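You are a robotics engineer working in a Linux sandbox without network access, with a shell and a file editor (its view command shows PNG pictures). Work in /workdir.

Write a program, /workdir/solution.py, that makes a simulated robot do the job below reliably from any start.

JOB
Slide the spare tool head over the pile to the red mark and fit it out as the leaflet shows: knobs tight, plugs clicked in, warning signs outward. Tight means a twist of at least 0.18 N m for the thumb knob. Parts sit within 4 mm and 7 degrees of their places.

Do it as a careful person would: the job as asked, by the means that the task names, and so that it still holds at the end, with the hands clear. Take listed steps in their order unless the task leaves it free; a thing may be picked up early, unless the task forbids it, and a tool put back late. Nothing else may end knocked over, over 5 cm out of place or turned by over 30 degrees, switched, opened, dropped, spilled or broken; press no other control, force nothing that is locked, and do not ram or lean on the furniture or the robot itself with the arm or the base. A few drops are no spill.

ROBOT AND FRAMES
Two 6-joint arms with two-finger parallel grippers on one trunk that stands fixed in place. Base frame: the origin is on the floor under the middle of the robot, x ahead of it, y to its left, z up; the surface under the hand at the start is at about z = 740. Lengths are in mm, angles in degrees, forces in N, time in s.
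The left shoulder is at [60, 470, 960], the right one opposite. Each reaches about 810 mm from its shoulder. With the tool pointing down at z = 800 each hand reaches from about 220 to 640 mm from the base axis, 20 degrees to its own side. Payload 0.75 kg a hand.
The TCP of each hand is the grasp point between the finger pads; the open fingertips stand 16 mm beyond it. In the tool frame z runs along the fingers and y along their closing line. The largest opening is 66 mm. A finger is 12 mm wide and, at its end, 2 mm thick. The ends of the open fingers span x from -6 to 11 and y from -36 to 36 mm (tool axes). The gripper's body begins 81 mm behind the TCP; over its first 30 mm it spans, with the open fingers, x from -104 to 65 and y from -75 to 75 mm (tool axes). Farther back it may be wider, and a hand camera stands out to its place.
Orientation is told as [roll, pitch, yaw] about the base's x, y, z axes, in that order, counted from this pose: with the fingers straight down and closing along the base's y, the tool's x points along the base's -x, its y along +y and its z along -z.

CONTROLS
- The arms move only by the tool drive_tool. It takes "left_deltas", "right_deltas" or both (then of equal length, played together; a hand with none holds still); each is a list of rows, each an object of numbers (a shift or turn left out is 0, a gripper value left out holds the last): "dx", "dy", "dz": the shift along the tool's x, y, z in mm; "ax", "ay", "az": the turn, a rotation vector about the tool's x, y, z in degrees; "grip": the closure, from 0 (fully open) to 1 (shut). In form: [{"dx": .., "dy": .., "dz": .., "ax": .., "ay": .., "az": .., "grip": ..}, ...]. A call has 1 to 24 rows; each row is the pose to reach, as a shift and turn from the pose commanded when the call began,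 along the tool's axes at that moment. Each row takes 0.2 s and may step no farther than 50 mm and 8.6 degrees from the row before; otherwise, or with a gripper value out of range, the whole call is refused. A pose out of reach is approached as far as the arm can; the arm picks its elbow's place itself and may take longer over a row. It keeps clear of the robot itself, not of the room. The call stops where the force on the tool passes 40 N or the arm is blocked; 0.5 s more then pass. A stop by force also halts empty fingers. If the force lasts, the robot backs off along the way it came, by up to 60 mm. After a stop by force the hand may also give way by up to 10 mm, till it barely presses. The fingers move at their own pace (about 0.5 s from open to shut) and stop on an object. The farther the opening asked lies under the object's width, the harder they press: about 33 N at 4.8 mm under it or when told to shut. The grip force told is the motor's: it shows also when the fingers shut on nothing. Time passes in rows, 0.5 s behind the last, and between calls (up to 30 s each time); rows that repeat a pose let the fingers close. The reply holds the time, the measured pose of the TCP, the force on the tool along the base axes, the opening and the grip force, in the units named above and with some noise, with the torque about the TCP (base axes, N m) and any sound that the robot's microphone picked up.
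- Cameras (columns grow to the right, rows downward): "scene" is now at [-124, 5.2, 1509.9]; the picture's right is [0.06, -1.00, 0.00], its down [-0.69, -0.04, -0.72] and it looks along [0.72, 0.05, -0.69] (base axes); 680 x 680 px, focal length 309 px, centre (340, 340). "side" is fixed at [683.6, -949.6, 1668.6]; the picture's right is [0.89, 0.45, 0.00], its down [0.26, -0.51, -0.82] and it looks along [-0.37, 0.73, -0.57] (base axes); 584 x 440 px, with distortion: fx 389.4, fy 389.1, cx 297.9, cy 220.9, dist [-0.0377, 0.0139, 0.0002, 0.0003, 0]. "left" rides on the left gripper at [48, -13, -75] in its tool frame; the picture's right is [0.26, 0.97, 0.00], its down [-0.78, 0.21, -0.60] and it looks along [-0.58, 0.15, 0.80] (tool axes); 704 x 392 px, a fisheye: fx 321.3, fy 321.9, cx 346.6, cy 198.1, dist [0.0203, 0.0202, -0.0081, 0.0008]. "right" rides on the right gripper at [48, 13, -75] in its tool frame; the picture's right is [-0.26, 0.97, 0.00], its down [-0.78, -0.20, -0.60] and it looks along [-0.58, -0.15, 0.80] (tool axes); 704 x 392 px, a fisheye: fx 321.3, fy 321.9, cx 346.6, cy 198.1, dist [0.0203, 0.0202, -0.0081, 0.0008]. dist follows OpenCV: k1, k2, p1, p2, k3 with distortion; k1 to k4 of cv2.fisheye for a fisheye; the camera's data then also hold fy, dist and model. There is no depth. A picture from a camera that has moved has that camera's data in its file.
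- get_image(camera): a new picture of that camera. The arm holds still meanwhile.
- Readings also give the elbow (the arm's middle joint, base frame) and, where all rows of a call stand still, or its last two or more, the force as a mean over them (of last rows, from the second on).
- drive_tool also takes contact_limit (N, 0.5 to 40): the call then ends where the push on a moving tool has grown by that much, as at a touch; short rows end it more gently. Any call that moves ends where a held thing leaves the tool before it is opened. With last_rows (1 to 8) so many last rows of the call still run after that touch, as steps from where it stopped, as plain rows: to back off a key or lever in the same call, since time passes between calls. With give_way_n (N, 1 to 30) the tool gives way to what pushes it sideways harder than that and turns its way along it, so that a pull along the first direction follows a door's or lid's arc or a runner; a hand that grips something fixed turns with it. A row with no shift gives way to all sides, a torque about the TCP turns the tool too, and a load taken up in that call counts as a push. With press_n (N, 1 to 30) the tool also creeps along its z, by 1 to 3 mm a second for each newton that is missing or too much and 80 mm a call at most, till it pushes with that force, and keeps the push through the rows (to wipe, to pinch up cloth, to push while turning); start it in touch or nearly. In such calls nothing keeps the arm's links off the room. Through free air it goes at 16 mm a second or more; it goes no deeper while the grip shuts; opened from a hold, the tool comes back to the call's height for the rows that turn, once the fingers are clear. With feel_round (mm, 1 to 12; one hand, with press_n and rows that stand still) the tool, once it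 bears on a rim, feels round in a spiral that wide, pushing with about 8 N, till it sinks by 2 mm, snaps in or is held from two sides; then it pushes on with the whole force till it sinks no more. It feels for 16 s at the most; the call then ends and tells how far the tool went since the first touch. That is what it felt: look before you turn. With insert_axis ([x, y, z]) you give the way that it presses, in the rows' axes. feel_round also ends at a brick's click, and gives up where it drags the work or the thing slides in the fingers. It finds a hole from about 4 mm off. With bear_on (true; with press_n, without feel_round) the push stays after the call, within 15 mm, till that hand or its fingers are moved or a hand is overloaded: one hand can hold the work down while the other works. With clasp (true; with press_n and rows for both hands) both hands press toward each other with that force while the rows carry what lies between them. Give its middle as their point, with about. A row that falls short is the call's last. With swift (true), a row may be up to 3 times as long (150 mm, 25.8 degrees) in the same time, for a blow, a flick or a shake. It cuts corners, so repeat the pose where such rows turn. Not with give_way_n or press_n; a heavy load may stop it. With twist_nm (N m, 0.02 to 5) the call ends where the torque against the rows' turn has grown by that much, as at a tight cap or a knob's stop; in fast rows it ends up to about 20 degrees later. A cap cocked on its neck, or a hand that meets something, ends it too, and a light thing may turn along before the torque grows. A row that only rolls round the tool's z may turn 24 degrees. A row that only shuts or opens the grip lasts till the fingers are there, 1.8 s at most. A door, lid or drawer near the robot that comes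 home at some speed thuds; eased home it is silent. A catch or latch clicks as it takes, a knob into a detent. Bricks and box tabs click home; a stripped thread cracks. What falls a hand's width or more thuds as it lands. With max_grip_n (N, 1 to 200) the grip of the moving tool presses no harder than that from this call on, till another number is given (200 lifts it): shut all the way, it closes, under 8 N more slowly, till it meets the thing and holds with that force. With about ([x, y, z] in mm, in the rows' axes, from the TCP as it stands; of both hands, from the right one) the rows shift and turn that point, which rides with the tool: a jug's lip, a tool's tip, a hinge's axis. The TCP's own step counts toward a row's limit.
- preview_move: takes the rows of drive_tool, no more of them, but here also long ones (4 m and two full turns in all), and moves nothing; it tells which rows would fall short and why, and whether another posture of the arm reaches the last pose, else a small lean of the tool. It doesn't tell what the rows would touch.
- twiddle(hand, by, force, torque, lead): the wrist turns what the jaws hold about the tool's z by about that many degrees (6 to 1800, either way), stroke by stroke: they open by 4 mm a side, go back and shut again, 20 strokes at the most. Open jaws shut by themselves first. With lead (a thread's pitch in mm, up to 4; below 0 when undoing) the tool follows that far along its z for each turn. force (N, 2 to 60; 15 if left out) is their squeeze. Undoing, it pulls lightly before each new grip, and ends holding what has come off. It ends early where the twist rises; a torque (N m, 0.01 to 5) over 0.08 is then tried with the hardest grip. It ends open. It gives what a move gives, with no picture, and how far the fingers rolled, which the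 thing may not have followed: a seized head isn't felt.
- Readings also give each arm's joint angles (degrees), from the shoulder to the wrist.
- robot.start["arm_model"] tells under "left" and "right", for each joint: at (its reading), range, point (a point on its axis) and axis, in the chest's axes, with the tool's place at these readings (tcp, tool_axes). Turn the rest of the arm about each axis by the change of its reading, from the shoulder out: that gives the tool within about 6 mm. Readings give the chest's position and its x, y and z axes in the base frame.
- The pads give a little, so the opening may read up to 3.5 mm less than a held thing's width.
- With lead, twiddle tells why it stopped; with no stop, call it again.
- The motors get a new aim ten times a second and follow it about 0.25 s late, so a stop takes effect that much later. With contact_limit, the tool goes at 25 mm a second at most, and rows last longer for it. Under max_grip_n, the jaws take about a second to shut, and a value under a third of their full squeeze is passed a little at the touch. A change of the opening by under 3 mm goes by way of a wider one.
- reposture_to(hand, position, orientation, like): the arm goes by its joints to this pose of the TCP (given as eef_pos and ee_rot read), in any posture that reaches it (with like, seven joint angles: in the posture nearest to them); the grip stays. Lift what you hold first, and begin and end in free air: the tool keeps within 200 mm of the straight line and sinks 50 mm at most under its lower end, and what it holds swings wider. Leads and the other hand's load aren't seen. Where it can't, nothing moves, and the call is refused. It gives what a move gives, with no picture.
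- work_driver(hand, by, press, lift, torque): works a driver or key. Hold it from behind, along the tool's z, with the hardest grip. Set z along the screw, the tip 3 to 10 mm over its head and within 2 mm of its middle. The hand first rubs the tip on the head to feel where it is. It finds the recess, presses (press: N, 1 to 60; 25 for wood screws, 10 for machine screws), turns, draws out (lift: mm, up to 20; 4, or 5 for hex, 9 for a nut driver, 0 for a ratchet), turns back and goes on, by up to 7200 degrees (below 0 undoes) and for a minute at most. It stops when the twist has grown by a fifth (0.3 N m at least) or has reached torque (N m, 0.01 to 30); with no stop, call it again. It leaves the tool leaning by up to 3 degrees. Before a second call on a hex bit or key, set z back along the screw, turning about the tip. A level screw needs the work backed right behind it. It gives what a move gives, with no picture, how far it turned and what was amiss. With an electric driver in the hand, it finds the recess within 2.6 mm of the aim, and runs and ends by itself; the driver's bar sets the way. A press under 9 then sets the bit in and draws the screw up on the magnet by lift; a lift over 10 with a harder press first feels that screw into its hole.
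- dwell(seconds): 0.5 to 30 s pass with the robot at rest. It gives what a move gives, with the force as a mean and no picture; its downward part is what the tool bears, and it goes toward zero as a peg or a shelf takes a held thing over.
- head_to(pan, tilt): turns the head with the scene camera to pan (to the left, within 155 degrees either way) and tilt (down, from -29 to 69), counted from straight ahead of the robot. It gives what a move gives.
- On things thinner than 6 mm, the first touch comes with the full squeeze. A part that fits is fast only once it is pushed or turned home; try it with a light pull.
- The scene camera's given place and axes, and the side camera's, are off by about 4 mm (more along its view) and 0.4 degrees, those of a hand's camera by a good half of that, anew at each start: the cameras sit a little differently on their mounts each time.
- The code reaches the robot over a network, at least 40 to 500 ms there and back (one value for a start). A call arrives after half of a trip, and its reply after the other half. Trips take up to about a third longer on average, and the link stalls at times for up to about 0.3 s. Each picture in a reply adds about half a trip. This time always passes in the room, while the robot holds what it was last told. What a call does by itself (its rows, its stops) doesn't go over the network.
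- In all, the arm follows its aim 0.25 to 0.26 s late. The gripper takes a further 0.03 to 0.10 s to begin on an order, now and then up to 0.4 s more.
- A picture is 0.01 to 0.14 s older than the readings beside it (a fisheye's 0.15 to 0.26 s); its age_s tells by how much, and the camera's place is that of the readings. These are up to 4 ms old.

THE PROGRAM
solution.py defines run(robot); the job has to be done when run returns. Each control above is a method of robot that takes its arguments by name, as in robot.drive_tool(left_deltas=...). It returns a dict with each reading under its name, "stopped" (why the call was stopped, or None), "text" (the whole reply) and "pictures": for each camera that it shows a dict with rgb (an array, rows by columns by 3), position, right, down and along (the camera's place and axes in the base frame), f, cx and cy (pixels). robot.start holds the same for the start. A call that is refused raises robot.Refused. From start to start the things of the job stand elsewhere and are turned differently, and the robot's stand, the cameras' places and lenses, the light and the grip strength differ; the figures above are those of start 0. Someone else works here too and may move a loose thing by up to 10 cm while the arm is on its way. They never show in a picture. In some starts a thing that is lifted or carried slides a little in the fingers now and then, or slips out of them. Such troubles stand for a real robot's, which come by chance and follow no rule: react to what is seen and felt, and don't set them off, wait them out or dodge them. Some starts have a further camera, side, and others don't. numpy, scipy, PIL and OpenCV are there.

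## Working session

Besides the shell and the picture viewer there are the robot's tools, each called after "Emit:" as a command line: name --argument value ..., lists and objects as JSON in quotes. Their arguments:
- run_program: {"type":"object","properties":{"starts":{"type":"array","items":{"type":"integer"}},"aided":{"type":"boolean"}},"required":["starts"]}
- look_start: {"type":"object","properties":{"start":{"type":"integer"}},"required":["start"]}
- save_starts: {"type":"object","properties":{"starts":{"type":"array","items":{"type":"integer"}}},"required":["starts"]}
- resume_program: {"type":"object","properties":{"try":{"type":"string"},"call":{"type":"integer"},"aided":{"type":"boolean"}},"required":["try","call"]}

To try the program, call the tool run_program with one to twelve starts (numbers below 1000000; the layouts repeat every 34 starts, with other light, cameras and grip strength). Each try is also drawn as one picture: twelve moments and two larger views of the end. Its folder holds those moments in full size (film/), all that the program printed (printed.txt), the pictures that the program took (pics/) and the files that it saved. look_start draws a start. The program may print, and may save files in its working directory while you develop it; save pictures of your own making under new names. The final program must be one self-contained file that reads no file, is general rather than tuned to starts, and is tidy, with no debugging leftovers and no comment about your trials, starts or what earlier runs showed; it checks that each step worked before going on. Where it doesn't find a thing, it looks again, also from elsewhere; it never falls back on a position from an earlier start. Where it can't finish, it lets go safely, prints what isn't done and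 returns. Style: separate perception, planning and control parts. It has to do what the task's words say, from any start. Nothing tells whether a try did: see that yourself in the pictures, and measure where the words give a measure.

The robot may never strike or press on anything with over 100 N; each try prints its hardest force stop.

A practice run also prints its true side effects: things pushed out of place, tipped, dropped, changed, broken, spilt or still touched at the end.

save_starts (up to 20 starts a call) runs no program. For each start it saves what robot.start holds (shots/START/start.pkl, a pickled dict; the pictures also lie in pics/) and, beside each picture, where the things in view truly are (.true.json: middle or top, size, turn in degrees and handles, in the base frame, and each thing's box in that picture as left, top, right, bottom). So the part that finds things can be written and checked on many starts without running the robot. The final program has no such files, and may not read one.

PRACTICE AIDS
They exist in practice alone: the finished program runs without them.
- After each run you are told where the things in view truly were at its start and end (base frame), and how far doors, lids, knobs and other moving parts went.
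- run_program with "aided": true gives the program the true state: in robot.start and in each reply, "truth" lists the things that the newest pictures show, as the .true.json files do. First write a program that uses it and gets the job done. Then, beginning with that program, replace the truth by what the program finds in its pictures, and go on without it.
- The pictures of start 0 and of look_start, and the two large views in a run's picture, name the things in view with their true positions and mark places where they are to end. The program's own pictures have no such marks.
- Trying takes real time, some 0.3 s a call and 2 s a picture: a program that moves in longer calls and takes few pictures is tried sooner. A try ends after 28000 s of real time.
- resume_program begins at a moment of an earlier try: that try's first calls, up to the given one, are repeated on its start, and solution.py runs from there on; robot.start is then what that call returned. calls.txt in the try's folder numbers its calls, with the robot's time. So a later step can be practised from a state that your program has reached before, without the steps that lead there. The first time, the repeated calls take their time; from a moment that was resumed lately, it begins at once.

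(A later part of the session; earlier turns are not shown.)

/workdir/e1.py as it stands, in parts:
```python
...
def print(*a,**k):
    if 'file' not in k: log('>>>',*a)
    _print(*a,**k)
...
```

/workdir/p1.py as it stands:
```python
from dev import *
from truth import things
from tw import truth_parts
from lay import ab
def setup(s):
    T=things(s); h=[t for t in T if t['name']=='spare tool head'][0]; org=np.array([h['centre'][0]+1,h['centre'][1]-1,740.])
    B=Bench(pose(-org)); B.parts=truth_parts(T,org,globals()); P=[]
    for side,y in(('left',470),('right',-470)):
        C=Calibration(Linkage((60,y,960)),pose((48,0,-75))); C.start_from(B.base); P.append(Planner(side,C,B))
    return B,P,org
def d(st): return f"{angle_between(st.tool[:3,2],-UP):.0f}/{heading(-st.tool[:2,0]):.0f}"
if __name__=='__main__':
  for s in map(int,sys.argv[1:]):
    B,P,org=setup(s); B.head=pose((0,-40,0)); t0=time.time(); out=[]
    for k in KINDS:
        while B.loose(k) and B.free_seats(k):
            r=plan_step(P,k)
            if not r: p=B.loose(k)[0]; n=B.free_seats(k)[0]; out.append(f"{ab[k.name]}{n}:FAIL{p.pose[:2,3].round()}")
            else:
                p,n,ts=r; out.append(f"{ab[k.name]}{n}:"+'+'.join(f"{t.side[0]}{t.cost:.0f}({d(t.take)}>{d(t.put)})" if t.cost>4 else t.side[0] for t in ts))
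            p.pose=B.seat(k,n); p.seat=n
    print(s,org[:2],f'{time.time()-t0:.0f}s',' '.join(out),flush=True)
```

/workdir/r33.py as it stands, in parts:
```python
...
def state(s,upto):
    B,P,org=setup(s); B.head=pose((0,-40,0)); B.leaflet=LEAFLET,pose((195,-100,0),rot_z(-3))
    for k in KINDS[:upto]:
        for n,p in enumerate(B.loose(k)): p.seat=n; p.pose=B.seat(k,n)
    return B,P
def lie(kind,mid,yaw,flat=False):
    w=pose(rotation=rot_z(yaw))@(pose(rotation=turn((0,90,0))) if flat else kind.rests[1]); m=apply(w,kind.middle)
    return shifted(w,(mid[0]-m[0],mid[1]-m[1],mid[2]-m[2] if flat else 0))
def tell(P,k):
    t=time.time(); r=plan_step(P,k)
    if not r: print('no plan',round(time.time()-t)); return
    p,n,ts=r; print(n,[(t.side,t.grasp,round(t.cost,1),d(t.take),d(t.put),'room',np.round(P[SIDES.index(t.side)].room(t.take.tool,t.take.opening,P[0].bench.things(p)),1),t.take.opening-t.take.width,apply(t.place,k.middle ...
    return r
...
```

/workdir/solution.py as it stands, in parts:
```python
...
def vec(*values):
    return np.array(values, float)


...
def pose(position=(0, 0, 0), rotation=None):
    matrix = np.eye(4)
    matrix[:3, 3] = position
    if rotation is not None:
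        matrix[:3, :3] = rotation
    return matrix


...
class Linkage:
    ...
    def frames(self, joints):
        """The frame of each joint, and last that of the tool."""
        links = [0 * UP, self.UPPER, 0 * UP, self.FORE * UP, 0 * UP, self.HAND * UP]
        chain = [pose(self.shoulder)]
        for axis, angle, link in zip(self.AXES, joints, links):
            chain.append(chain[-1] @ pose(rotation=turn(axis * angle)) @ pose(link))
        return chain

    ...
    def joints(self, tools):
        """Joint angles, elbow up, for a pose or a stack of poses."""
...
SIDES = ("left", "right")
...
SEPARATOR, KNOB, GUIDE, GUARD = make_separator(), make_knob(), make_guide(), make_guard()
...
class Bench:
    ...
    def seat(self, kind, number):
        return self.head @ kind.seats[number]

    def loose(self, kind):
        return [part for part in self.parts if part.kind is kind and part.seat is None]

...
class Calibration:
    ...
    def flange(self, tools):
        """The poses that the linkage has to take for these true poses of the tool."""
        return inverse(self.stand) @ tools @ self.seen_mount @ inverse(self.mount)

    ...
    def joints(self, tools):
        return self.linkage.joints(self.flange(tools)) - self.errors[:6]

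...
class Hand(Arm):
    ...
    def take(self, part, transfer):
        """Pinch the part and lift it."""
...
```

```bash
cd /workdir; cat > r46.py <<'EOF'
from r33 import *
B,P=state(6,1); a,b=B.loose(KNOB); a.seat=0; a.pose=B.seat(KNOB,0); org=-B.base[:3,3]
for xy,yaws in (((291,-331),(180,0,90)),((300,-156),(180,270,45))):
  if (xy[0]==291)==(sys.argv[1]=='0'):
    for yaw in yaws:
        b.pose=lie(KNOB,vec(*xy,0)-org,yaw); print(xy,b.pose[:3,2],end=' '); r=tell(P,KNOB)
        if r:
            t=r[2][0]; pl=P[SIDES.index(t.side)]; print('   wrist',pl.linkage.frames(pl.linkage.joints(pl.calibration.flange(t.take.tool)))[5][:3,3],flush=True)
EOF
export OMP_NUM_THREADS=1 OPENBLAS_NUM_THREADS=1; timeout 60 python r46.py 0 > a.txt 2>&1 & timeout 60 python r46.py 1 > b.txt 2>&1; wait; cat a.txt b.txt; rm -rf src_060; cp -r src src_060; cp solution.py solution_060.py
```

```text
(291, -331) [-0.99  0.14  0.  ] 1 [('right', 13, np.float64(11.7), '21/175', '70/20', 'room', array([3.2, 6.5]), np.float64(16.0), array([-58.,  46., 124.]))] 12
   wrist [ 214.73 -294.05  945.6 ]
```

```bash
cd /workdir; export OMP_NUM_THREADS=1 OPENBLAS_NUM_THREADS=1; nohup nice timeout 600 python -u r46.py 1 > b.txt 2>&1 &
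cd /workdir; cmp solution.py solution_060.py && echo same
```

```text
same
```

Emit:
run_program --starts '[719,720,728,729,730,732,733,736]'

```text
start 719: the program ran to its end; ended at 1911 s after 1016 calls; force stops 0; side effects: none; picture: runs/060_start719/film.png
truly, at the start (base frame, mm): lifting sucker middle [299.0, 357.0, 777.0], turned 145.0 degrees; forwarding sucker middle [498.0, 494.0, 777.0], turned 68.0 degrees; sheet separator middle [299.0, -279.0, 774.0], turned 179.0 degrees; rear guide middle [495.0, -240.0, 777.0], turned -90.0 degrees; lifting sucker middle [418.0, 281.0, 777.0], turned 129.0 degrees; forwarding sucker middle [345.0, 112.0, 777.0], turned 133.0 degrees; sheet separator middle [414.0, -366.0, 774.0], turned 106.0 degrees; rear guide middle [495.0, -330.0, 777.0], turned -90.0 degrees; sucker guard middle [565.0, -285.0, 764.0], turned -90.0 degrees; blower nozzle middle [353.0, 314.0, 766.0], turned -137.0 degrees; thumb knob middle [361.0, 9.0, 754.0], turned 88.0 degrees; blower nozzle middle [308.0, 0.0, 763.0], turned -47.0 degrees; thumb knob middle [342.0, -57.0, 754.0], turned 171.0 degrees; vacuum valve middle [695.0, 489.0, 761.0], turned 121.0 degrees; spare tool head middle [489.0, 71.0, 836.0], slid to 0.0 (shut 0.0, open 40.0)
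truly, at the end (base frame, mm): lifting sucker middle [480.0, 6.0, 829.0], turned -175.0 degrees; forwarding sucker middle [481.0, 105.0, 829.0], turned 29.0 degrees; sheet separator middle [413.0, -57.0, 809.0], turned -90.0 degrees; rear guide middle [473.0, -94.0, 825.0], turned -90.0 degrees; lifting sucker middle [481.0, 54.0, 829.0], turned 110.0 degrees; forwarding sucker middle [481.0, -45.0, 829.0], turned 113.0 degrees; sheet separator middle [413.0, 116.0, 809.0], turned -90.0 degrees; rear guide middle [475.0, 153.0, 825.0], turned -90.0 degrees; sucker guard middle [453.0, 30.0, 864.0], turned -90.0 degrees; blower nozzle middle [432.0, 52.0, 839.0], turned -126.0 degrees; thumb knob middle [432.0, 116.0, 858.0], turned 50.0 degrees; blower nozzle middle [432.0, 8.0, 840.0], turned -35.0 degrees; thumb knob middle [432.0, -56.0, 858.0], turned 126.0 degrees; vacuum valve middle [536.0, 0.0, 853.0], turned 72.0 degrees
truly, parts that move: spare tool head slides from 0 (shut) to 40 (open) mm: 0 at the start, 0 to 46.4 on the way, 40 at the end
Trying again: the sheet separator did not go in.
Trying again: the sheet separator is not where it was.
Trying again: the sheet separator was missed by the fingers.
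The head stands at the mark and is fitted out.

start 720: the program ran to its end; ended at 1555 s after 886 calls; force stops 0; side effects: none; picture: runs/060_start720/film.png
truly, at the start (base frame, mm): lifting sucker middle [517.0, 438.0, 777.0], turned -86.0 degrees; forwarding sucker middle [666.0, 248.0, 777.0], turned -93.0 degrees; sheet separator middle [432.0, -484.0, 774.0], turned 37.0 degrees; rear guide middle [445.0, -290.0, 777.0], turned -90.0 degrees; lifting sucker middle [268.0, 38.0, 777.0], turned 48.0 degrees; forwarding sucker middle [271.0, 203.0, 777.0], turned -108.0 degrees; sheet separator middle [641.0, -423.0, 774.0], turned -178.0 degrees; rear guide middle [445.0, -380.0, 777.0], turned -90.0 degrees; sucker guard middle [515.0, -335.0, 764.0], turned -90.0 degrees; blower nozzle middle [303.0, -14.0, 763.0], turned -1.0 degrees; thumb knob middle [313.0, -225.0, 754.0], turned 87.0 degrees; blower nozzle middle [310.0, -101.0, 763.0], turned -56.0 degrees; thumb knob middle [579.0, -290.0, 754.0], turned 141.0 degrees; vacuum valve middle [522.0, 226.0, 752.0], turned 168.0 degrees; spare tool head middle [439.0, 21.0, 836.0], slid to 0.0 (shut 0.0, open 40.0); leaflet middle [738.0, -39.0, 873.0], turned -97.0 degrees
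truly, at the end (base frame, mm): lifting sucker middle [431.0, 4.0, 829.0], turned -136.0 degrees; forwarding sucker middle [431.0, -95.0, 829.0], turned -144.0 degrees; sheet separator middle [363.0, -106.0, 809.0], turned -89.0 degrees; rear guide middle [424.0, -144.0, 825.0], turned -90.0 degrees; lifting sucker middle [429.0, -43.0, 829.0], turned -33.0 degrees; forwarding sucker middle [433.0, 53.0, 829.0], turned -82.0 degrees; sheet separator middle [363.0, 66.0, 809.0], turned -90.0 degrees; rear guide middle [423.0, 103.0, 825.0], turned -90.0 degrees; sucker guard middle [404.0, -21.0, 864.0], turned -90.0 degrees; blower nozzle middle [382.0, 2.0, 840.0], turned 1.0 degrees; thumb knob middle [382.0, -106.0, 858.0], turned 47.0 degrees; blower nozzle middle [382.0, -42.0, 839.0], turned -50.0 degrees; thumb knob middle [382.0, 66.0, 858.0], turned 156.0 degrees; vacuum valve middle [486.0, -50.0, 854.0], turned -81.0 degrees
truly, parts that move: spare tool head slides from 0 (shut) to 40 (open) mm: 0 at the start, 0 to 40 on the way, 40 at the end
Trying again: the vacuum valve slipped out of the left hand.
Trying again: the vacuum valve is not in its seat.
The head stands at the mark and is fitted out.

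start 728: the program ran to its end; ended at 1443 s after 831 calls; force stops 0; side effects: none; picture: runs/060_start728/film.png
truly, at the start (base frame, mm): lifting sucker middle [341.0, 324.0, 777.0], turned 178.0 degrees; forwarding sucker middle [675.0, 371.0, 777.0], turned 107.0 degrees; sheet separator middle [345.0, -56.0, 774.0], turned 109.0 degrees; rear guide middle [495.0, -190.0, 777.0], turned -90.0 degrees; lifting sucker middle [376.0, 598.0, 777.0], turned -51.0 degrees; forwarding sucker middle [291.0, 427.0, 777.0], turned 150.0 degrees; sheet separator middle [419.0, -232.0, 774.0], turned 135.0 degrees; rear guide middle [495.0, -280.0, 777.0], turned -90.0 degrees; sucker guard middle [565.0, -235.0, 764.0], turned -90.0 degrees; blower nozzle middle [329.0, 481.0, 763.0], turned 56.0 degrees; thumb knob middle [275.0, -99.0, 754.0], turned 16.0 degrees; blower nozzle middle [619.0, 244.0, 763.0], turned 47.0 degrees; thumb knob middle [622.0, -209.0, 754.0], turned -46.0 degrees; vacuum valve middle [673.0, 469.0, 761.0], turned 89.0 degrees; spare tool head middle [489.0, 121.0, 836.0], slid to 0.0 (shut 0.0, open 40.0)
truly, at the end (base frame, mm): lifting sucker middle [479.0, 105.0, 829.0], turned 168.0 degrees; forwarding sucker middle [481.0, 7.0, 829.0], turned 37.0 degrees; sheet separator middle [413.0, 167.0, 809.0], turned -90.0 degrees; rear guide middle [474.0, 204.0, 825.0], turned -91.0 degrees; lifting sucker middle [480.0, 56.0, 829.0], turned 177.0 degrees; forwarding sucker middle [481.0, 155.0, 829.0], turned 120.0 degrees; sheet separator middle [413.0, -6.0, 809.0], turned -91.0 degrees; rear guide middle [473.0, -43.0, 825.0], turned -90.0 degrees; sucker guard middle [454.0, 80.0, 864.0], turned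 -90.0 degrees; blower nozzle middle [432.0, 102.0, 839.0], turned -25.0 degrees; thumb knob middle [432.0, 166.0, 858.0], turned 53.0 degrees; blower nozzle middle [432.0, 58.0, 840.0], turned -5.0 degrees; thumb knob middle [432.0, -6.0, 858.0], turned -72.0 degrees; vacuum valve middle [536.0, 50.0, 854.0], turned 28.0 degrees
truly, parts that move: spare tool head slides from 0 (shut) to 40 (open) mm: 0 at the start, 0 to 41 on the way, 39.8 at the end
The head stands at the mark and is fitted out.

start 729: the program ran to its end; ended at 1358 s after 793 calls; force stops 0; side effects: none; picture: runs/060_start729/film.png
truly, at the start (base frame, mm): lifting sucker middle [628.0, 290.0, 777.0], turned -18.0 degrees; forwarding sucker middle [305.0, 275.0, 777.0], turned 115.0 degrees; sheet separator middle [347.0, -92.0, 774.0], turned 155.0 degrees; rear guide middle [495.0, -390.0, 777.0], turned -90.0 degrees; lifting sucker middle [489.0, 124.0, 777.0], turned -51.0 degrees; forwarding sucker middle [313.0, -21.0, 777.0], turned -160.0 degrees; sheet separator middle [605.0, -334.0, 774.0], turned -135.0 degrees; rear guide middle [495.0, -480.0, 777.0], turned -90.0 degrees; sucker guard middle [565.0, -435.0, 764.0], turned -90.0 degrees; blower nozzle middle [307.0, 77.0, 763.0], turned -71.0 degrees; thumb knob middle [354.0, -541.0, 754.0], turned -180.0 degrees; blower nozzle middle [384.0, 387.0, 763.0], turned 94.0 degrees; thumb knob middle [333.0, -252.0, 754.0], turned -44.0 degrees; vacuum valve middle [319.0, 117.0, 761.0], turned -10.0 degrees; spare tool head middle [489.0, -79.0, 836.0], slid to 0.0 (shut 0.0, open 40.0)
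truly, at the end (base frame, mm): lifting sucker middle [481.0, -144.0, 829.0], turned -68.0 degrees; forwarding sucker middle [481.0, -46.0, 829.0], turned 55.0 degrees; sheet separator middle [413.0, -207.0, 809.0], turned -90.0 degrees; rear guide middle [474.0, -244.0, 825.0], turned -90.0 degrees; lifting sucker middle [481.0, -98.0, 829.0], turned 31.0 degrees; forwarding sucker middle [482.0, -195.0, 829.0], turned -179.0 degrees; sheet separator middle [414.0, -34.0, 809.0], turned -90.0 degrees; rear guide middle [474.0, 1.0, 825.0], turned -90.0 degrees; sucker guard middle [454.0, -122.0, 864.0], turned -90.0 degrees; blower nozzle middle [432.0, -99.0, 840.0], turned -98.0 degrees; thumb knob middle [432.0, -207.0, 858.0], turned -161.0 degrees; blower nozzle middle [432.0, -143.0, 839.0], turned -36.0 degrees; thumb knob middle [432.0, -35.0, 858.0], turned -77.0 degrees; vacuum valve middle [536.0, -151.0, 854.0], turned -50.0 degrees
truly, parts that move: spare tool head slides from 0 (shut) to 40 (open) mm: 0 at the start, 0 to 49.2 on the way, 41.2 at the end
The head stands at the mark and is fitted out.

start 730: the program ran to its end; ended at 1350 s after 815 calls; force stops 0; side effects: none; picture: runs/060_start730/film.png
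truly, at the start (base frame, mm): lifting sucker middle [306.0, 371.0, 777.0], turned 174.0 degrees; forwarding sucker middle [699.0, 341.0, 777.0], turned -167.0 degrees; sheet separator middle [315.0, -2.0, 774.0], turned 77.0 degrees; rear guide middle [495.0, -340.0, 777.0], turned -90.0 degrees; lifting sucker middle [302.0, 207.0, 777.0], turned -104.0 degrees; forwarding sucker middle [418.0, 463.0, 777.0], turned -6.0 degrees; sheet separator middle [519.0, -271.0, 774.0], turned 66.0 degrees; rear guide middle [495.0, -430.0, 777.0], turned -90.0 degrees; sucker guard middle [565.0, -385.0, 764.0], turned -90.0 degrees; blower nozzle middle [388.0, 99.0, 763.0], turned 133.0 degrees; thumb knob middle [312.0, -227.0, 754.0], turned 40.0 degrees; blower nozzle middle [587.0, 239.0, 766.0], turned 1.0 degrees; thumb knob middle [321.0, -300.0, 754.0], turned -166.0 degrees; vacuum valve middle [696.0, 291.0, 761.0], turned 78.0 degrees; spare tool head middle [489.0, -29.0, 836.0], slid to 0.0 (shut 0.0, open 40.0); leaflet middle [734.0, -184.0, 873.0], turned -89.0 degrees
truly, at the end (base frame, mm): lifting sucker middle [481.0, -48.0, 829.0], turned 75.0 degrees; forwarding sucker middle [481.0, 4.0, 829.0], turned 163.0 degrees; sheet separator middle [413.0, 15.0, 809.0], turned -91.0 degrees; rear guide middle [473.0, -195.0, 825.0], turned -91.0 degrees; lifting sucker middle [481.0, -95.0, 829.0], turned -44.0 degrees; forwarding sucker middle [483.0, -144.0, 829.0], turned -76.0 degrees; sheet separator middle [414.0, -158.0, 809.0], turned -90.0 degrees; rear guide middle [473.0, 52.0, 825.0], turned -90.0 degrees; sucker guard middle [455.0, -70.0, 864.0], turned -90.0 degrees; blower nozzle middle [432.0, -93.0, 840.0], turned 52.0 degrees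; thumb knob middle [432.0, 15.0, 858.0], turned -47.0 degrees; blower nozzle middle [432.0, -49.0, 840.0], turned -26.0 degrees; thumb knob middle [432.0, -157.0, 858.0], turned 176.0 degrees; vacuum valve middle [536.0, -101.0, 853.0], turned 109.0 degrees
truly, parts that move: spare tool head slides from 0 (shut) to 40 (open) mm: 0 at the start, 0 to 44.5 on the way, 40.8 at the end
Trying again: the thumb knob is not where it was.
The head stands at the mark and is fitted out.

start 732: the program ran to its end; ended at 1514 s after 741 calls; force stops 0; side effects: none; picture: runs/060_start732/film.png
truly, at the start (base frame, mm): lifting sucker middle [418.0, 214.0, 777.0], turned -82.0 degrees; forwarding sucker middle [708.0, 284.0, 777.0], turned 103.0 degrees; sheet separator middle [356.0, -193.0, 774.0], turned 100.0 degrees; rear guide middle [495.0, -290.0, 777.0], turned -90.0 degrees; lifting sucker middle [543.0, 525.0, 777.0], turned 133.0 degrees; forwarding sucker middle [311.0, 329.0, 777.0], turned 104.0 degrees; sheet separator middle [323.0, -45.0, 774.0], turned -151.0 degrees; rear guide middle [495.0, -380.0, 777.0], turned -90.0 degrees; sucker guard middle [565.0, -335.0, 764.0], turned -90.0 degrees; blower nozzle middle [316.0, 47.0, 763.0], turned -108.0 degrees; thumb knob middle [396.0, -285.0, 754.0], turned 180.0 degrees; blower nozzle middle [283.0, 386.0, 763.0], turned -151.0 degrees; thumb knob middle [312.0, -249.0, 754.0], turned -26.0 degrees; vacuum valve middle [293.0, 155.0, 761.0], turned 78.0 degrees; spare tool head middle [489.0, 21.0, 836.0], slid to 0.0 (shut 0.0, open 40.0); leaflet middle [725.0, -85.0, 873.0], turned -89.0 degrees
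truly, at the end (base frame, mm): lifting sucker middle [481.0, -45.0, 829.0], turned -32.0 degrees; forwarding sucker middle [481.0, -94.0, 829.0], turned 64.0 degrees; sheet separator middle [413.0, -107.0, 809.0], turned -90.0 degrees; rear guide middle [473.0, -144.0, 825.0], turned -90.0 degrees; lifting sucker middle [481.0, 4.0, 829.0], turned 74.0 degrees; forwarding sucker middle [483.0, 53.0, 829.0], turned 154.0 degrees; sheet separator middle [413.0, 66.0, 809.0], turned -90.0 degrees; rear guide middle [473.0, 104.0, 825.0], turned -90.0 degrees; sucker guard middle [454.0, -20.0, 864.0], turned -90.0 degrees; blower nozzle middle [432.0, 2.0, 839.0], turned -117.0 degrees; thumb knob middle [432.0, 66.0, 858.0], turned 123.0 degrees; blower nozzle middle [432.0, -42.0, 839.0], turned -82.0 degrees; thumb knob middle [432.0, -106.0, 858.0], turned -48.0 degrees; vacuum valve middle [536.0, -50.0, 854.0], turned 29.0 degrees
truly, parts that move: spare tool head slides from 0 (shut) to 40 (open) mm: 0 at the start, 0 to 43.6 on the way, 40.1 at the end
The head stands at the mark and is fitted out.

start 733: the program ran to its end; ended at 1385 s after 779 calls; force stops 0; side effects: none; picture: runs/060_start733/film.png
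truly, at the start (base frame, mm): lifting sucker middle [335.0, -117.0, 777.0], turned 171.0 degrees; forwarding sucker middle [501.0, 128.0, 777.0], turned -165.0 degrees; sheet separator middle [621.0, -290.0, 774.0], turned 33.0 degrees; rear guide middle [495.0, -390.0, 777.0], turned -90.0 degrees; lifting sucker middle [291.0, 129.0, 777.0], turned -151.0 degrees; forwarding sucker middle [667.0, 134.0, 777.0], turned 47.0 degrees; sheet separator middle [368.0, -393.0, 774.0], turned -172.0 degrees; rear guide middle [495.0, -480.0, 777.0], turned -90.0 degrees; sucker guard middle [565.0, -435.0, 764.0], turned -90.0 degrees; blower nozzle middle [591.0, 368.0, 763.0], turned 117.0 degrees; thumb knob middle [354.0, -267.0, 754.0], turned 179.0 degrees; blower nozzle middle [281.0, 322.0, 763.0], turned 96.0 degrees; thumb knob middle [457.0, -606.0, 754.0], turned 148.0 degrees; vacuum valve middle [290.0, 230.0, 761.0], turned 141.0 degrees; spare tool head middle [489.0, -79.0, 836.0], slid to 0.0 (shut 0.0, open 40.0)
truly, at the end (base frame, mm): lifting sucker middle [479.0, -97.0, 829.0], turned -169.0 degrees; forwarding sucker middle [482.0, -196.0, 829.0], turned 176.0 degrees; sheet separator middle [413.0, -35.0, 809.0], turned -90.0 degrees; rear guide middle [473.0, -243.0, 825.0], turned -90.0 degrees; lifting sucker middle [480.0, -143.0, 829.0], turned 169.0 degrees; forwarding sucker middle [483.0, -48.0, 829.0], turned 54.0 degrees; sheet separator middle [414.0, -206.0, 809.0], turned -90.0 degrees; rear guide middle [473.0, 2.0, 825.0], turned -90.0 degrees; sucker guard middle [456.0, -121.0, 864.0], turned -90.0 degrees; blower nozzle middle [432.0, -98.0, 839.0], turned 173.0 degrees; thumb knob middle [432.0, -207.0, 858.0], turned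 160.0 degrees; blower nozzle middle [432.0, -142.0, 839.0], turned 155.0 degrees; thumb knob middle [432.0, -35.0, 858.0], turned 178.0 degrees; vacuum valve middle [536.0, -150.0, 853.0], turned 162.0 degrees
truly, parts that move: spare tool head slides from 0 (shut) to 40 (open) mm: 0 at the start, 0 to 41.3 on the way, 40.5 at the end
The head stands at the mark and is fitted out.

start 736: the program ran to its end; ended at 1272 s after 675 calls; force stops 0; side effects: none; picture: runs/060_start736/film.png
truly, at the start (base frame, mm): lifting sucker middle [592.0, 290.0, 777.0], turned -44.0 degrees; forwarding sucker middle [606.0, 209.0, 777.0], turned 56.0 degrees; sheet separator middle [311.0, -433.0, 774.0], turned -176.0 degrees; rear guide middle [445.0, -240.0, 777.0], turned -90.0 degrees; lifting sucker middle [324.0, 578.0, 777.0], turned 117.0 degrees; forwarding sucker middle [451.0, 535.0, 777.0], turned -60.0 degrees; sheet separator middle [281.0, -20.0, 774.0], turned -27.0 degrees; rear guide middle [445.0, -330.0, 777.0], turned -90.0 degrees; sucker guard middle [515.0, -285.0, 764.0], turned -90.0 degrees; blower nozzle middle [394.0, 280.0, 763.0], turned -10.0 degrees; thumb knob middle [355.0, -314.0, 754.0], turned -76.0 degrees; blower nozzle middle [674.0, 226.0, 763.0], turned 34.0 degrees; thumb knob middle [297.0, -98.0, 754.0], turned 161.0 degrees; vacuum valve middle [269.0, 127.0, 761.0], turned 102.0 degrees; spare tool head middle [439.0, 71.0, 836.0], slid to 0.0 (shut 0.0, open 40.0)
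truly, at the end (base frame, mm): lifting sucker middle [431.0, 7.0, 829.0], turned -94.0 degrees; forwarding sucker middle [433.0, -42.0, 829.0], turned 46.0 degrees; sheet separator middle [363.0, -54.0, 809.0], turned -90.0 degrees; rear guide middle [423.0, -92.0, 825.0], turned -90.0 degrees; lifting sucker middle [429.0, 57.0, 829.0], turned 47.0 degrees; forwarding sucker middle [432.0, 105.0, 829.0], turned -111.0 degrees; sheet separator middle [363.0, 118.0, 809.0], turned -90.0 degrees; rear guide middle [424.0, 155.0, 825.0], turned -90.0 degrees; sucker guard middle [404.0, 31.0, 864.0], turned -90.0 degrees; blower nozzle middle [382.0, 54.0, 840.0], turned -29.0 degrees; thumb knob middle [382.0, 118.0, 858.0], turned 20.0 degrees; blower nozzle middle [382.0, 10.0, 840.0], turned -4.0 degrees; thumb knob middle [382.0, -54.0, 858.0], turned 145.0 degrees; vacuum valve middle [486.0, 2.0, 854.0], turned -156.0 degrees
truly, parts that move: spare tool head slides from 0 (shut) to 40 (open) mm: 0 at the start, 0 to 40.6 on the way, 38.2 at the end
The head stands at the mark and is fitted out.
```

View /workdir/runs/060_start719/film.png

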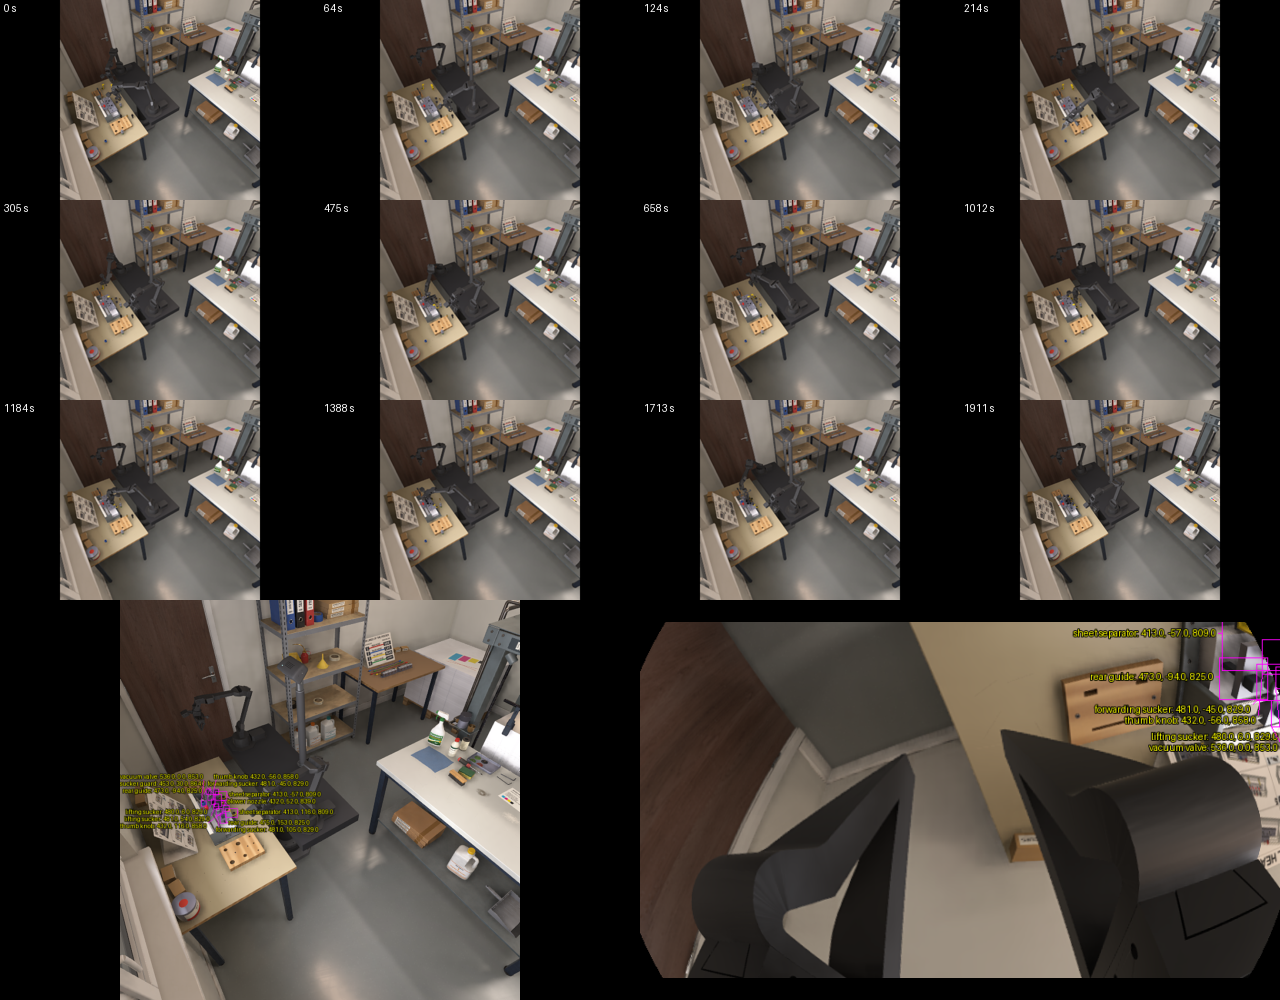

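```bash
cd /workdir; cat b.txt; ls runs/060_start719/pics | grep png | tr '\n' ' ' | cut -c400-1500
```

```text
(300, -156) [-0.99  0.14  0.  ] 1 [('right', 37, np.float64(10.5), '10/173', '13/36', 'room', array([ 9.5, 11.3]), np.float64(16.0), array([-145., -340.,   15.])), ('right', 11, np.float64(2.9), '40/35', '50/110', 'room', array([ 6.2, 18.9]), np.float64(16.0), array([-58.,  46., 124.]))] 100
   wrist [ 324.97 -167.4   962.74]
(300, -156) [-0.14 -0.99  0.  ] 1 [('right', 32, np.float64(5.0), '42/-108', '50/110', 'room', array([ 6.2, 20. ]), np.float64(16.0), array([-58.,  46., 124.]))] 12
   wrist [ 313.62 -304.5   911.14]
(300, -156) [0.8 0.6 0. ] 1 [('left', 36, np.float64(14.3), '32/37', '90/-110', 'room', array([ 1.2, 17.6]), np.float64(10.0), array([-58.,  46., 124.]))] 91
   wrist [240.42 -60.31 933.29]
.png 077_right.png 081_left.png 085_left.png 089_left.png 092_left.png 1001_right.png 1005_right.png 1010_right.png 1017_right.png 1020_right.png 1022_right.png 1028_right.png 1031_right.png 1033_right.png 103_left.png 1043_left.png 1045_left.png 1052_left.png 1054_left.png 1058_left.png 1060_left.png 1067_left.png 1070_left.png 1072_left.png 1075_left.png 108_right.png 110_right.png 117_right.png 119_right.png 123_right.png 129_right.png 133_right.png 137_right.png 139_right.png 146_right.png 150_right.png 152_right.png 156_right.png 161_right.png 163_right.png 167_right.png 170_right.png 175_right.png 178_right.png 183_right.png 188_right.png 191_right.png 195_right.png 198_right.png 201_right.png 205_right.png 210_right.png 213_right.png 218_right.png 223_right.png 226_right.png 230_right.png 232_right.png 236_right.png 239_right.png 241_right.png 244_right.png 248_right.png 253_right.png 257_right.png 259_right.png 263_right.png 268_right.png 271_right.png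 275_right.png 279_right.png 282_right.png 286_right.png 289_right.png 292_right.png 296_right.png 298_right.png 302_right.png 
```

Emit:
run_program --starts '[748,759,771,772,773,774,775,778]'

```text
start 748: the program ran to its end; ended at 1582 s after 907 calls; force stops 0; side effects: none; picture: runs/061_start748/film.png
truly, at the start (base frame, mm): lifting sucker middle [757.0, 316.0, 777.0], turned -130.0 degrees; forwarding sucker middle [457.0, 593.0, 777.0], turned -115.0 degrees; sheet separator middle [640.0, -42.0, 774.0], turned 159.0 degrees; rear guide middle [495.0, -190.0, 777.0], turned -90.0 degrees; lifting sucker middle [618.0, 409.0, 777.0], turned 89.0 degrees; forwarding sucker middle [429.0, 327.0, 777.0], turned -104.0 degrees; sheet separator middle [332.0, -364.0, 774.0], turned 14.0 degrees; rear guide middle [495.0, -280.0, 777.0], turned -90.0 degrees; sucker guard middle [565.0, -235.0, 764.0], turned -90.0 degrees; blower nozzle middle [340.0, 171.0, 763.0], turned -76.0 degrees; thumb knob middle [672.0, -200.0, 754.0], turned -36.0 degrees; blower nozzle middle [648.0, 225.0, 763.0], turned 153.0 degrees; thumb knob middle [322.0, -118.0, 754.0], turned 168.0 degrees; vacuum valve middle [353.0, 83.0, 761.0], turned 22.0 degrees; spare tool head middle [489.0, 121.0, 836.0], slid to 0.0 (shut 0.0, open 40.0)
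truly, at the end (base frame, mm): lifting sucker middle [479.0, 56.0, 829.0], turned -180.0 degrees; forwarding sucker middle [481.0, 5.0, 829.0], turned 163.0 degrees; sheet separator middle [413.0, 165.0, 809.0], turned -90.0 degrees; rear guide middle [475.0, -43.0, 825.0], turned -90.0 degrees; lifting sucker middle [480.0, 104.0, 829.0], turned 59.0 degrees; forwarding sucker middle [481.0, 155.0, 829.0], turned -124.0 degrees; sheet separator middle [413.0, -6.0, 809.0], turned -90.0 degrees; rear guide middle [474.0, 203.0, 825.0], turned -90.0 degrees; sucker guard middle [454.0, 79.0, 864.0], turned -90.0 degrees; blower nozzle middle [432.0, 102.0, 839.0], turned -106.0 degrees; thumb knob middle [432.0, -6.0, 858.0], turned -34.0 degrees; blower nozzle middle [432.0, 58.0, 840.0], turned 168.0 degrees; thumb knob middle [432.0, 166.0, 858.0], turned 174.0 degrees; vacuum valve middle [536.0, 50.0, 854.0], turned -29.0 degrees
truly, parts that move: spare tool head slides from 0 (shut) to 40 (open) mm: 0 at the start, 0 to 40.5 on the way, 40 at the end
Trying again: the lifting sucker was missed by the fingers.
The head stands at the mark and is fitted out.

start 759: the program ran to its end; ended at 2475 s after 1329 calls; force stops 2, the hardest at 40 N; side effects: none; picture: runs/061_start759/film.png
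truly, at the start (base frame, mm): lifting sucker middle [434.0, 166.0, 777.0], turned -51.0 degrees; forwarding sucker middle [421.0, 265.0, 777.0], turned 34.0 degrees; sheet separator middle [418.0, 2.0, 774.0], turned -51.0 degrees; rear guide middle [595.0, -240.0, 777.0], turned -90.0 degrees; lifting sucker middle [739.0, 266.0, 777.0], turned 140.0 degrees; forwarding sucker middle [622.0, 498.0, 777.0], turned -127.0 degrees; sheet separator middle [452.0, -328.0, 774.0], turned -72.0 degrees; rear guide middle [595.0, -330.0, 777.0], turned -90.0 degrees; sucker guard middle [665.0, -285.0, 764.0], turned -90.0 degrees; blower nozzle middle [750.0, 507.0, 763.0], turned -124.0 degrees; thumb knob middle [474.0, -189.0, 754.0], turned -96.0 degrees; blower nozzle middle [730.0, 169.0, 763.0], turned 168.0 degrees; thumb knob middle [545.0, -348.0, 754.0], turned -160.0 degrees; spare tool head middle [589.0, 71.0, 836.0], slid to 0.0 (shut 0.0, open 40.0)
truly, at the end (base frame, mm): lifting sucker middle [580.0, 54.0, 829.0], turned 19.0 degrees; forwarding sucker middle [582.0, 103.0, 829.0], turned 65.0 degrees; sheet separator middle [513.0, 117.0, 809.0], turned -91.0 degrees; rear guide middle [574.0, 153.0, 825.0], turned -90.0 degrees; lifting sucker middle [580.0, 7.0, 829.0], turned 159.0 degrees; forwarding sucker middle [582.0, -44.0, 829.0], turned 158.0 degrees; sheet separator middle [513.0, -57.0, 809.0], turned -90.0 degrees; rear guide middle [573.0, -94.0, 825.0], turned -90.0 degrees; sucker guard middle [554.0, 30.0, 864.0], turned -90.0 degrees; blower nozzle middle [532.0, 8.0, 840.0], turned -163.0 degrees; thumb knob middle [532.0, -56.0, 858.0], turned -170.0 degrees; blower nozzle middle [532.0, 52.0, 839.0], turned 134.0 degrees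; thumb knob middle [532.0, 116.0, 858.0], turned -149.0 degrees; vacuum valve middle [636.0, 0.0, 854.0], turned -85.0 degrees
truly, parts that move: spare tool head slides from 0 (shut) to 40 (open) mm: 0 at the start, 0 to 42.4 on the way, 40.1 at the end
Trying again: the forwarding sucker was missed by the fingers.
Trying again: the right hand was stopped.
Trying again: the right hand was stopped.
Trying again: the sucker guard is not where it was.
Trying again: the right hand was stopped.
The head stands at the mark and is fitted out.

start 771: the program ran to its end; ended at 1700 s after 650 calls; force stops 0; side effects: head fore1 on the floor; picture: runs/061_start771/film.png
truly, at the start (base frame, mm): lifting sucker middle [325.0, 358.0, 777.0], turned -176.0 degrees; forwarding sucker middle [597.0, 154.0, 777.0], turned -151.0 degrees; sheet separator middle [533.0, -581.0, 774.0], turned -29.0 degrees; rear guide middle [495.0, -390.0, 777.0], turned -90.0 degrees; lifting sucker middle [716.0, 197.0, 777.0], turned -27.0 degrees; forwarding sucker middle [320.0, 211.0, 777.0], turned -167.0 degrees; sheet separator middle [329.0, -414.0, 774.0], turned -174.0 degrees; rear guide middle [495.0, -480.0, 777.0], turned -90.0 degrees; sucker guard middle [565.0, -435.0, 764.0], turned -90.0 degrees; blower nozzle middle [322.0, -104.0, 763.0], turned -144.0 degrees; thumb knob middle [288.0, -155.0, 754.0], turned -106.0 degrees; blower nozzle middle [372.0, -78.0, 763.0], turned 140.0 degrees; thumb knob middle [627.0, -310.0, 754.0], turned 114.0 degrees; vacuum valve middle [580.0, 348.0, 761.0], turned -74.0 degrees; spare tool head middle [489.0, -79.0, 836.0], slid to 0.0 (shut 0.0, open 40.0)
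truly, at the end (base frame, mm): lifting sucker middle [481.0, -144.0, 829.0], turned 144.0 degrees; forwarding sucker middle [483.0, -47.0, 829.0], turned -161.0 degrees; sheet separator middle [413.0, -36.0, 809.0], turned -90.0 degrees; rear guide middle [495.0, -390.0, 777.0], turned -90.0 degrees; lifting sucker middle [479.0, -96.0, 829.0], turned -27.0 degrees; forwarding sucker middle [597.0, 173.0, 16.0], turned -148.0 degrees; sheet separator middle [414.0, -208.0, 809.0], turned -90.0 degrees; rear guide middle [495.0, -480.0, 777.0], turned -90.0 degrees; sucker guard middle [565.0, -435.0, 764.0], turned -90.0 degrees; blower nozzle middle [322.0, -104.0, 763.0], turned -144.0 degrees; thumb knob middle [432.0, -207.0, 858.0], turned -163.0 degrees; blower nozzle middle [372.0, -78.0, 763.0], turned 140.0 degrees; thumb knob middle [432.0, -35.0, 858.0], turned 57.0 degrees; vacuum valve middle [580.0, 348.0, 761.0], turned -74.0 degrees
truly, parts that move: spare tool head slides from 0 (shut) to 40 (open) mm: 0 at the start, 0 to 41.5 on the way, 41.2 at the end
Trying again: the forwarding sucker slipped out of the right hand.
Not done: 1 x forwarding sucker not fitted; 1 x vacuum valve not fitted; 2 x blower nozzle not fitted; 1 x sucker guard not fitted; 2 x rear guide not fitted.

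start 772: the program ran to its end; ended at 1466 s after 812 calls; force stops 0; side effects: none; picture: runs/061_start772/film.png
truly, at the start (base frame, mm): lifting sucker middle [446.0, 388.0, 777.0], turned 96.0 degrees; forwarding sucker middle [631.0, 76.0, 777.0], turned -52.0 degrees; sheet separator middle [285.0, -114.0, 774.0], turned -49.0 degrees; rear guide middle [495.0, -390.0, 777.0], turned -90.0 degrees; lifting sucker middle [379.0, 366.0, 777.0], turned -68.0 degrees; forwarding sucker middle [328.0, 5.0, 777.0], turned 29.0 degrees; sheet separator middle [399.0, -427.0, 774.0], turned -5.0 degrees; rear guide middle [495.0, -480.0, 777.0], turned -90.0 degrees; sucker guard middle [565.0, -435.0, 764.0], turned -90.0 degrees; blower nozzle middle [292.0, 391.0, 763.0], turned -154.0 degrees; thumb knob middle [378.0, -568.0, 754.0], turned -19.0 degrees; blower nozzle middle [293.0, 180.0, 763.0], turned 162.0 degrees; thumb knob middle [386.0, -139.0, 754.0], turned -74.0 degrees; vacuum valve middle [482.0, 337.0, 761.0], turned 28.0 degrees; spare tool head middle [489.0, -79.0, 836.0], slid to 0.0 (shut 0.0, open 40.0)
truly, at the end (base frame, mm): lifting sucker middle [481.0, -97.0, 829.0], turned 156.0 degrees; forwarding sucker middle [483.0, -47.0, 829.0], turned -86.0 degrees; sheet separator middle [413.0, -205.0, 809.0], turned -91.0 degrees; rear guide middle [473.0, -244.0, 825.0], turned -90.0 degrees; lifting sucker middle [481.0, -143.0, 829.0], turned -117.0 degrees; forwarding sucker middle [481.0, -195.0, 829.0], turned 10.0 degrees; sheet separator middle [413.0, -35.0, 809.0], turned -90.0 degrees; rear guide middle [474.0, 3.0, 825.0], turned -90.0 degrees; sucker guard middle [454.0, -121.0, 864.0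], turned -90.0 degrees; blower nozzle middle [432.0, -142.0, 839.0], turned -104.0 degrees; thumb knob middle [432.0, -206.0, 858.0], turned 15.0 degrees; blower nozzle middle [432.0, -98.0, 839.0], turned 157.0 degrees; thumb knob middle [432.0, -34.0, 858.0], turned -48.0 degrees; vacuum valve middle [536.0, -150.0, 854.0], turned 41.0 degrees
truly, parts that move: spare tool head slides from 0 (shut) to 40 (open) mm: 0 at the start, 0 to 45.3 on the way, 40 at the end
The head stands at the mark and is fitted out.

start 773: the program ran to its end; ended at 1732 s after 946 calls; force stops 0; side effects: none; picture: runs/061_start773/film.png
truly, at the start (base frame, mm): lifting sucker middle [626.0, 225.0, 777.0], turned -52.0 degrees; forwarding sucker middle [710.0, 153.0, 777.0], turned 104.0 degrees; sheet separator middle [388.0, -462.0, 774.0], turned 125.0 degrees; rear guide middle [495.0, -340.0, 777.0], turned -90.0 degrees; lifting sucker middle [473.0, 424.0, 777.0], turned 57.0 degrees; forwarding sucker middle [723.0, 320.0, 777.0], turned 70.0 degrees; sheet separator middle [650.0, -206.0, 774.0], turned 5.0 degrees; rear guide middle [495.0, -430.0, 777.0], turned -90.0 degrees; sucker guard middle [565.0, -385.0, 764.0], turned -90.0 degrees; blower nozzle middle [305.0, 40.0, 763.0], turned -11.0 degrees; thumb knob middle [289.0, -130.0, 754.0], turned 112.0 degrees; blower nozzle middle [415.0, 382.0, 763.0], turned -18.0 degrees; thumb knob middle [383.0, -354.0, 754.0], turned 157.0 degrees; vacuum valve middle [392.0, 422.0, 761.0], turned 178.0 degrees; spare tool head middle [489.0, -29.0, 836.0], slid to 0.0 (shut 0.0, open 40.0)
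truly, at the end (base frame, mm): lifting sucker middle [479.0, -46.0, 829.0], turned -84.0 degrees; forwarding sucker middle [483.0, 4.0, 829.0], turned 23.0 degrees; sheet separator middle [413.0, 17.0, 809.0], turned -91.0 degrees; rear guide middle [473.0, 54.0, 825.0], turned 90.0 degrees; lifting sucker middle [480.0, -95.0, 829.0], turned 77.0 degrees; forwarding sucker middle [481.0, -145.0, 829.0], turned 30.0 degrees; sheet separator middle [413.0, -156.0, 809.0], turned -90.0 degrees; rear guide middle [474.0, -194.0, 825.0], turned -90.0 degrees; sucker guard middle [455.0, -70.0, 864.0], turned -90.0 degrees; blower nozzle middle [432.0, -48.0, 840.0], turned -26.0 degrees; thumb knob middle [432.0, 16.0, 858.0], turned 108.0 degrees; blower nozzle middle [432.0, -92.0, 839.0], turned 14.0 degrees; thumb knob middle [432.0, -156.0, 858.0], turned 137.0 degrees; vacuum valve middle [536.0, -100.0, 853.0], turned -151.0 degrees
truly, parts that move: spare tool head slides from 0 (shut) to 40 (open) mm: 0 at the start, 0 to 43.1 on the way, 39.9 at the end
Trying again: the lifting sucker was missed by the fingers.
Trying again: the vacuum valve is not where it was.
Trying again: the rear guide slipped out of the left hand.
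Trying again: the rear guide slipped out of the right hand.
Trying again: the rear guide slipped out of the left hand.
The head stands at the mark and is fitted out.

start 774: the program ran to its end; ended at 1258 s after 754 calls; force stops 0; side effects: none; picture: runs/061_start774/film.png
truly, at the start (base frame, mm): lifting sucker middle [318.0, -6.0, 777.0], turned 70.0 degrees; forwarding sucker middle [387.0, 200.0, 777.0], turned 120.0 degrees; sheet separator middle [309.0, -193.0, 774.0], turned -142.0 degrees; rear guide middle [495.0, -290.0, 777.0], turned -90.0 degrees; lifting sucker middle [641.0, 460.0, 777.0], turned 120.0 degrees; forwarding sucker middle [658.0, 193.0, 777.0], turned 33.0 degrees; sheet separator middle [662.0, -461.0, 774.0], turned 145.0 degrees; rear guide middle [495.0, -380.0, 777.0], turned -90.0 degrees; sucker guard middle [565.0, -335.0, 764.0], turned -90.0 degrees; blower nozzle middle [326.0, 242.0, 763.0], turned 27.0 degrees; thumb knob middle [358.0, -401.0, 754.0], turned 81.0 degrees; blower nozzle middle [394.0, 101.0, 763.0], turned 2.0 degrees; thumb knob middle [445.0, -429.0, 754.0], turned 38.0 degrees; vacuum valve middle [378.0, -46.0, 761.0], turned 14.0 degrees; spare tool head middle [489.0, 21.0, 836.0], slid to 0.0 (shut 0.0, open 40.0); leaflet middle [720.0, -96.0, 873.0], turned -90.0 degrees
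truly, at the end (base frame, mm): lifting sucker middle [481.0, -43.0, 829.0], turned 60.0 degrees; forwarding sucker middle [481.0, 54.0, 829.0], turned 120.0 degrees; sheet separator middle [413.0, -106.0, 809.0], turned -90.0 degrees; rear guide middle [474.0, -143.0, 825.0], turned -90.0 degrees; lifting sucker middle [481.0, 4.0, 829.0], turned 70.0 degrees; forwarding sucker middle [483.0, -95.0, 829.0], turned 33.0 degrees; sheet separator middle [413.0, 66.0, 809.0], turned -90.0 degrees; rear guide middle [475.0, 103.0, 825.0], turned -90.0 degrees; sucker guard middle [454.0, -19.0, 864.0], turned -90.0 degrees; blower nozzle middle [432.0, -42.0, 840.0], turned 76.0 degrees; thumb knob middle [432.0, -106.0, 858.0], turned 68.0 degrees; blower nozzle middle [432.0, 2.0, 840.0], turned 13.0 degrees; thumb knob middle [432.0, 66.0, 858.0], turned -16.0 degrees; vacuum valve middle [536.0, -50.0, 853.0], turned 31.0 degrees
truly, parts that move: spare tool head slides from 0 (shut) to 40 (open) mm: 0 at the start, 0 to 44.6 on the way, 39.9 at the end
Trying again: the forwarding sucker slipped out of the left hand.
The head stands at the mark and is fitted out.

start 775: the program ran to its end; ended at 1328 s after 726 calls; force stops 0; side effects: none; picture: runs/061_start775/film.png
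truly, at the start (base frame, mm): lifting sucker middle [518.0, 239.0, 777.0], turned -136.0 degrees; forwarding sucker middle [454.0, 463.0, 777.0], turned -164.0 degrees; sheet separator middle [314.0, -108.0, 774.0], turned -163.0 degrees; rear guide middle [495.0, -290.0, 777.0], turned -90.0 degrees; lifting sucker middle [352.0, 68.0, 777.0], turned 152.0 degrees; forwarding sucker middle [583.0, 502.0, 777.0], turned -63.0 degrees; sheet separator middle [415.0, -256.0, 774.0], turned 119.0 degrees; rear guide middle [495.0, -380.0, 777.0], turned -90.0 degrees; sucker guard middle [565.0, -335.0, 764.0], turned -90.0 degrees; blower nozzle middle [744.0, 340.0, 763.0], turned -150.0 degrees; thumb knob middle [565.0, -459.0, 754.0], turned 46.0 degrees; blower nozzle middle [333.0, 166.0, 763.0], turned -67.0 degrees; thumb knob middle [362.0, -392.0, 754.0], turned 72.0 degrees; vacuum valve middle [672.0, 265.0, 761.0], turned 157.0 degrees; spare tool head middle [489.0, 21.0, 836.0], slid to 0.0 (shut 0.0, open 40.0)
truly, at the end (base frame, mm): lifting sucker middle [481.0, 4.0, 829.0], turned -136.0 degrees; forwarding sucker middle [483.0, 54.0, 829.0], turned 156.0 degrees; sheet separator middle [414.0, 67.0, 809.0], turned -90.0 degrees; rear guide middle [475.0, -142.0, 825.0], turned -91.0 degrees; lifting sucker middle [481.0, -42.0, 829.0], turned 144.0 degrees; forwarding sucker middle [482.0, -93.0, 829.0], turned -43.0 degrees; sheet separator middle [413.0, -105.0, 809.0], turned -90.0 degrees; rear guide middle [473.0, 104.0, 825.0], turned -90.0 degrees; sucker guard middle [454.0, -20.0, 864.0], turned -91.0 degrees; blower nozzle middle [432.0, -41.0, 839.0], turned 155.0 degrees; thumb knob middle [432.0, 66.0, 858.0], turned 56.0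 degrees; blower nozzle middle [432.0, 3.0, 839.0], turned -41.0 degrees; thumb knob middle [432.0, -106.0, 858.0], turned 57.0 degrees; vacuum valve middle [536.0, -49.0, 854.0], turned -163.0 degrees
truly, parts that move: spare tool head slides from 0 (shut) to 40 (open) mm: 0 at the start, 0 to 40.5 on the way, 39.7 at the end
Trying again: the thumb knob is not where it was.
The head stands at the mark and is fitted out.

start 778: the program ran to its end; ended at 1377 s after 819 calls; force stops 0; side effects: none; picture: runs/061_start778/film.png
truly, at the start (base frame, mm): lifting sucker middle [284.0, 150.0, 777.0], turned 174.0 degrees; forwarding sucker middle [316.0, 509.0, 777.0], turned 15.0 degrees; sheet separator middle [343.0, 4.0, 774.0], turned 1.0 degrees; rear guide middle [495.0, -240.0, 777.0], turned -90.0 degrees; lifting sucker middle [600.0, 464.0, 777.0], turned 65.0 degrees; forwarding sucker middle [589.0, 276.0, 777.0], turned -170.0 degrees; sheet separator middle [446.0, -381.0, 774.0], turned 18.0 degrees; rear guide middle [495.0, -330.0, 777.0], turned -90.0 degrees; sucker guard middle [565.0, -285.0, 764.0], turned -90.0 degrees; blower nozzle middle [336.0, 375.0, 763.0], turned -117.0 degrees; thumb knob middle [353.0, -263.0, 754.0], turned -135.0 degrees; blower nozzle middle [323.0, 234.0, 763.0], turned -3.0 degrees; thumb knob middle [387.0, -186.0, 754.0], turned -96.0 degrees; vacuum valve middle [340.0, 173.0, 761.0], turned -110.0 degrees; spare tool head middle [489.0, 71.0, 836.0], slid to 0.0 (shut 0.0, open 40.0)
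truly, at the end (base frame, mm): lifting sucker middle [479.0, 5.0, 829.0], turned 134.0 degrees; forwarding sucker middle [481.0, 105.0, 829.0], turned -36.0 degrees; sheet separator middle [413.0, 116.0, 809.0], turned -90.0 degrees; rear guide middle [474.0, -94.0, 825.0], turned -90.0 degrees; lifting sucker middle [481.0, 55.0, 829.0], turned 11.0 degrees; forwarding sucker middle [483.0, -44.0, 829.0], turned -26.0 degrees; sheet separator middle [414.0, -56.0, 809.0], turned -90.0 degrees; rear guide middle [475.0, 153.0, 825.0], turned -90.0 degrees; sucker guard middle [452.0, 30.0, 864.0], turned -90.0 degrees; blower nozzle middle [432.0, 8.0, 840.0], turned -81.0 degrees; thumb knob middle [432.0, -56.0, 858.0], turned -164.0 degrees; blower nozzle middle [432.0, 52.0, 839.0], turned 5.0 degrees; thumb knob middle [432.0, 116.0, 858.0], turned 163.0 degrees; vacuum valve middle [536.0, 0.0, 853.0], turned -140.0 degrees
truly, parts that move: spare tool head slides from 0 (shut) to 40 (open) mm: 0 at the start, 0 to 40.8 on the way, 39.8 at the end
Trying again: the forwarding sucker was missed by the fingers.
Trying again: the forwarding sucker was missed by the fingers.
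The head stands at the mark and is fitted out.
```

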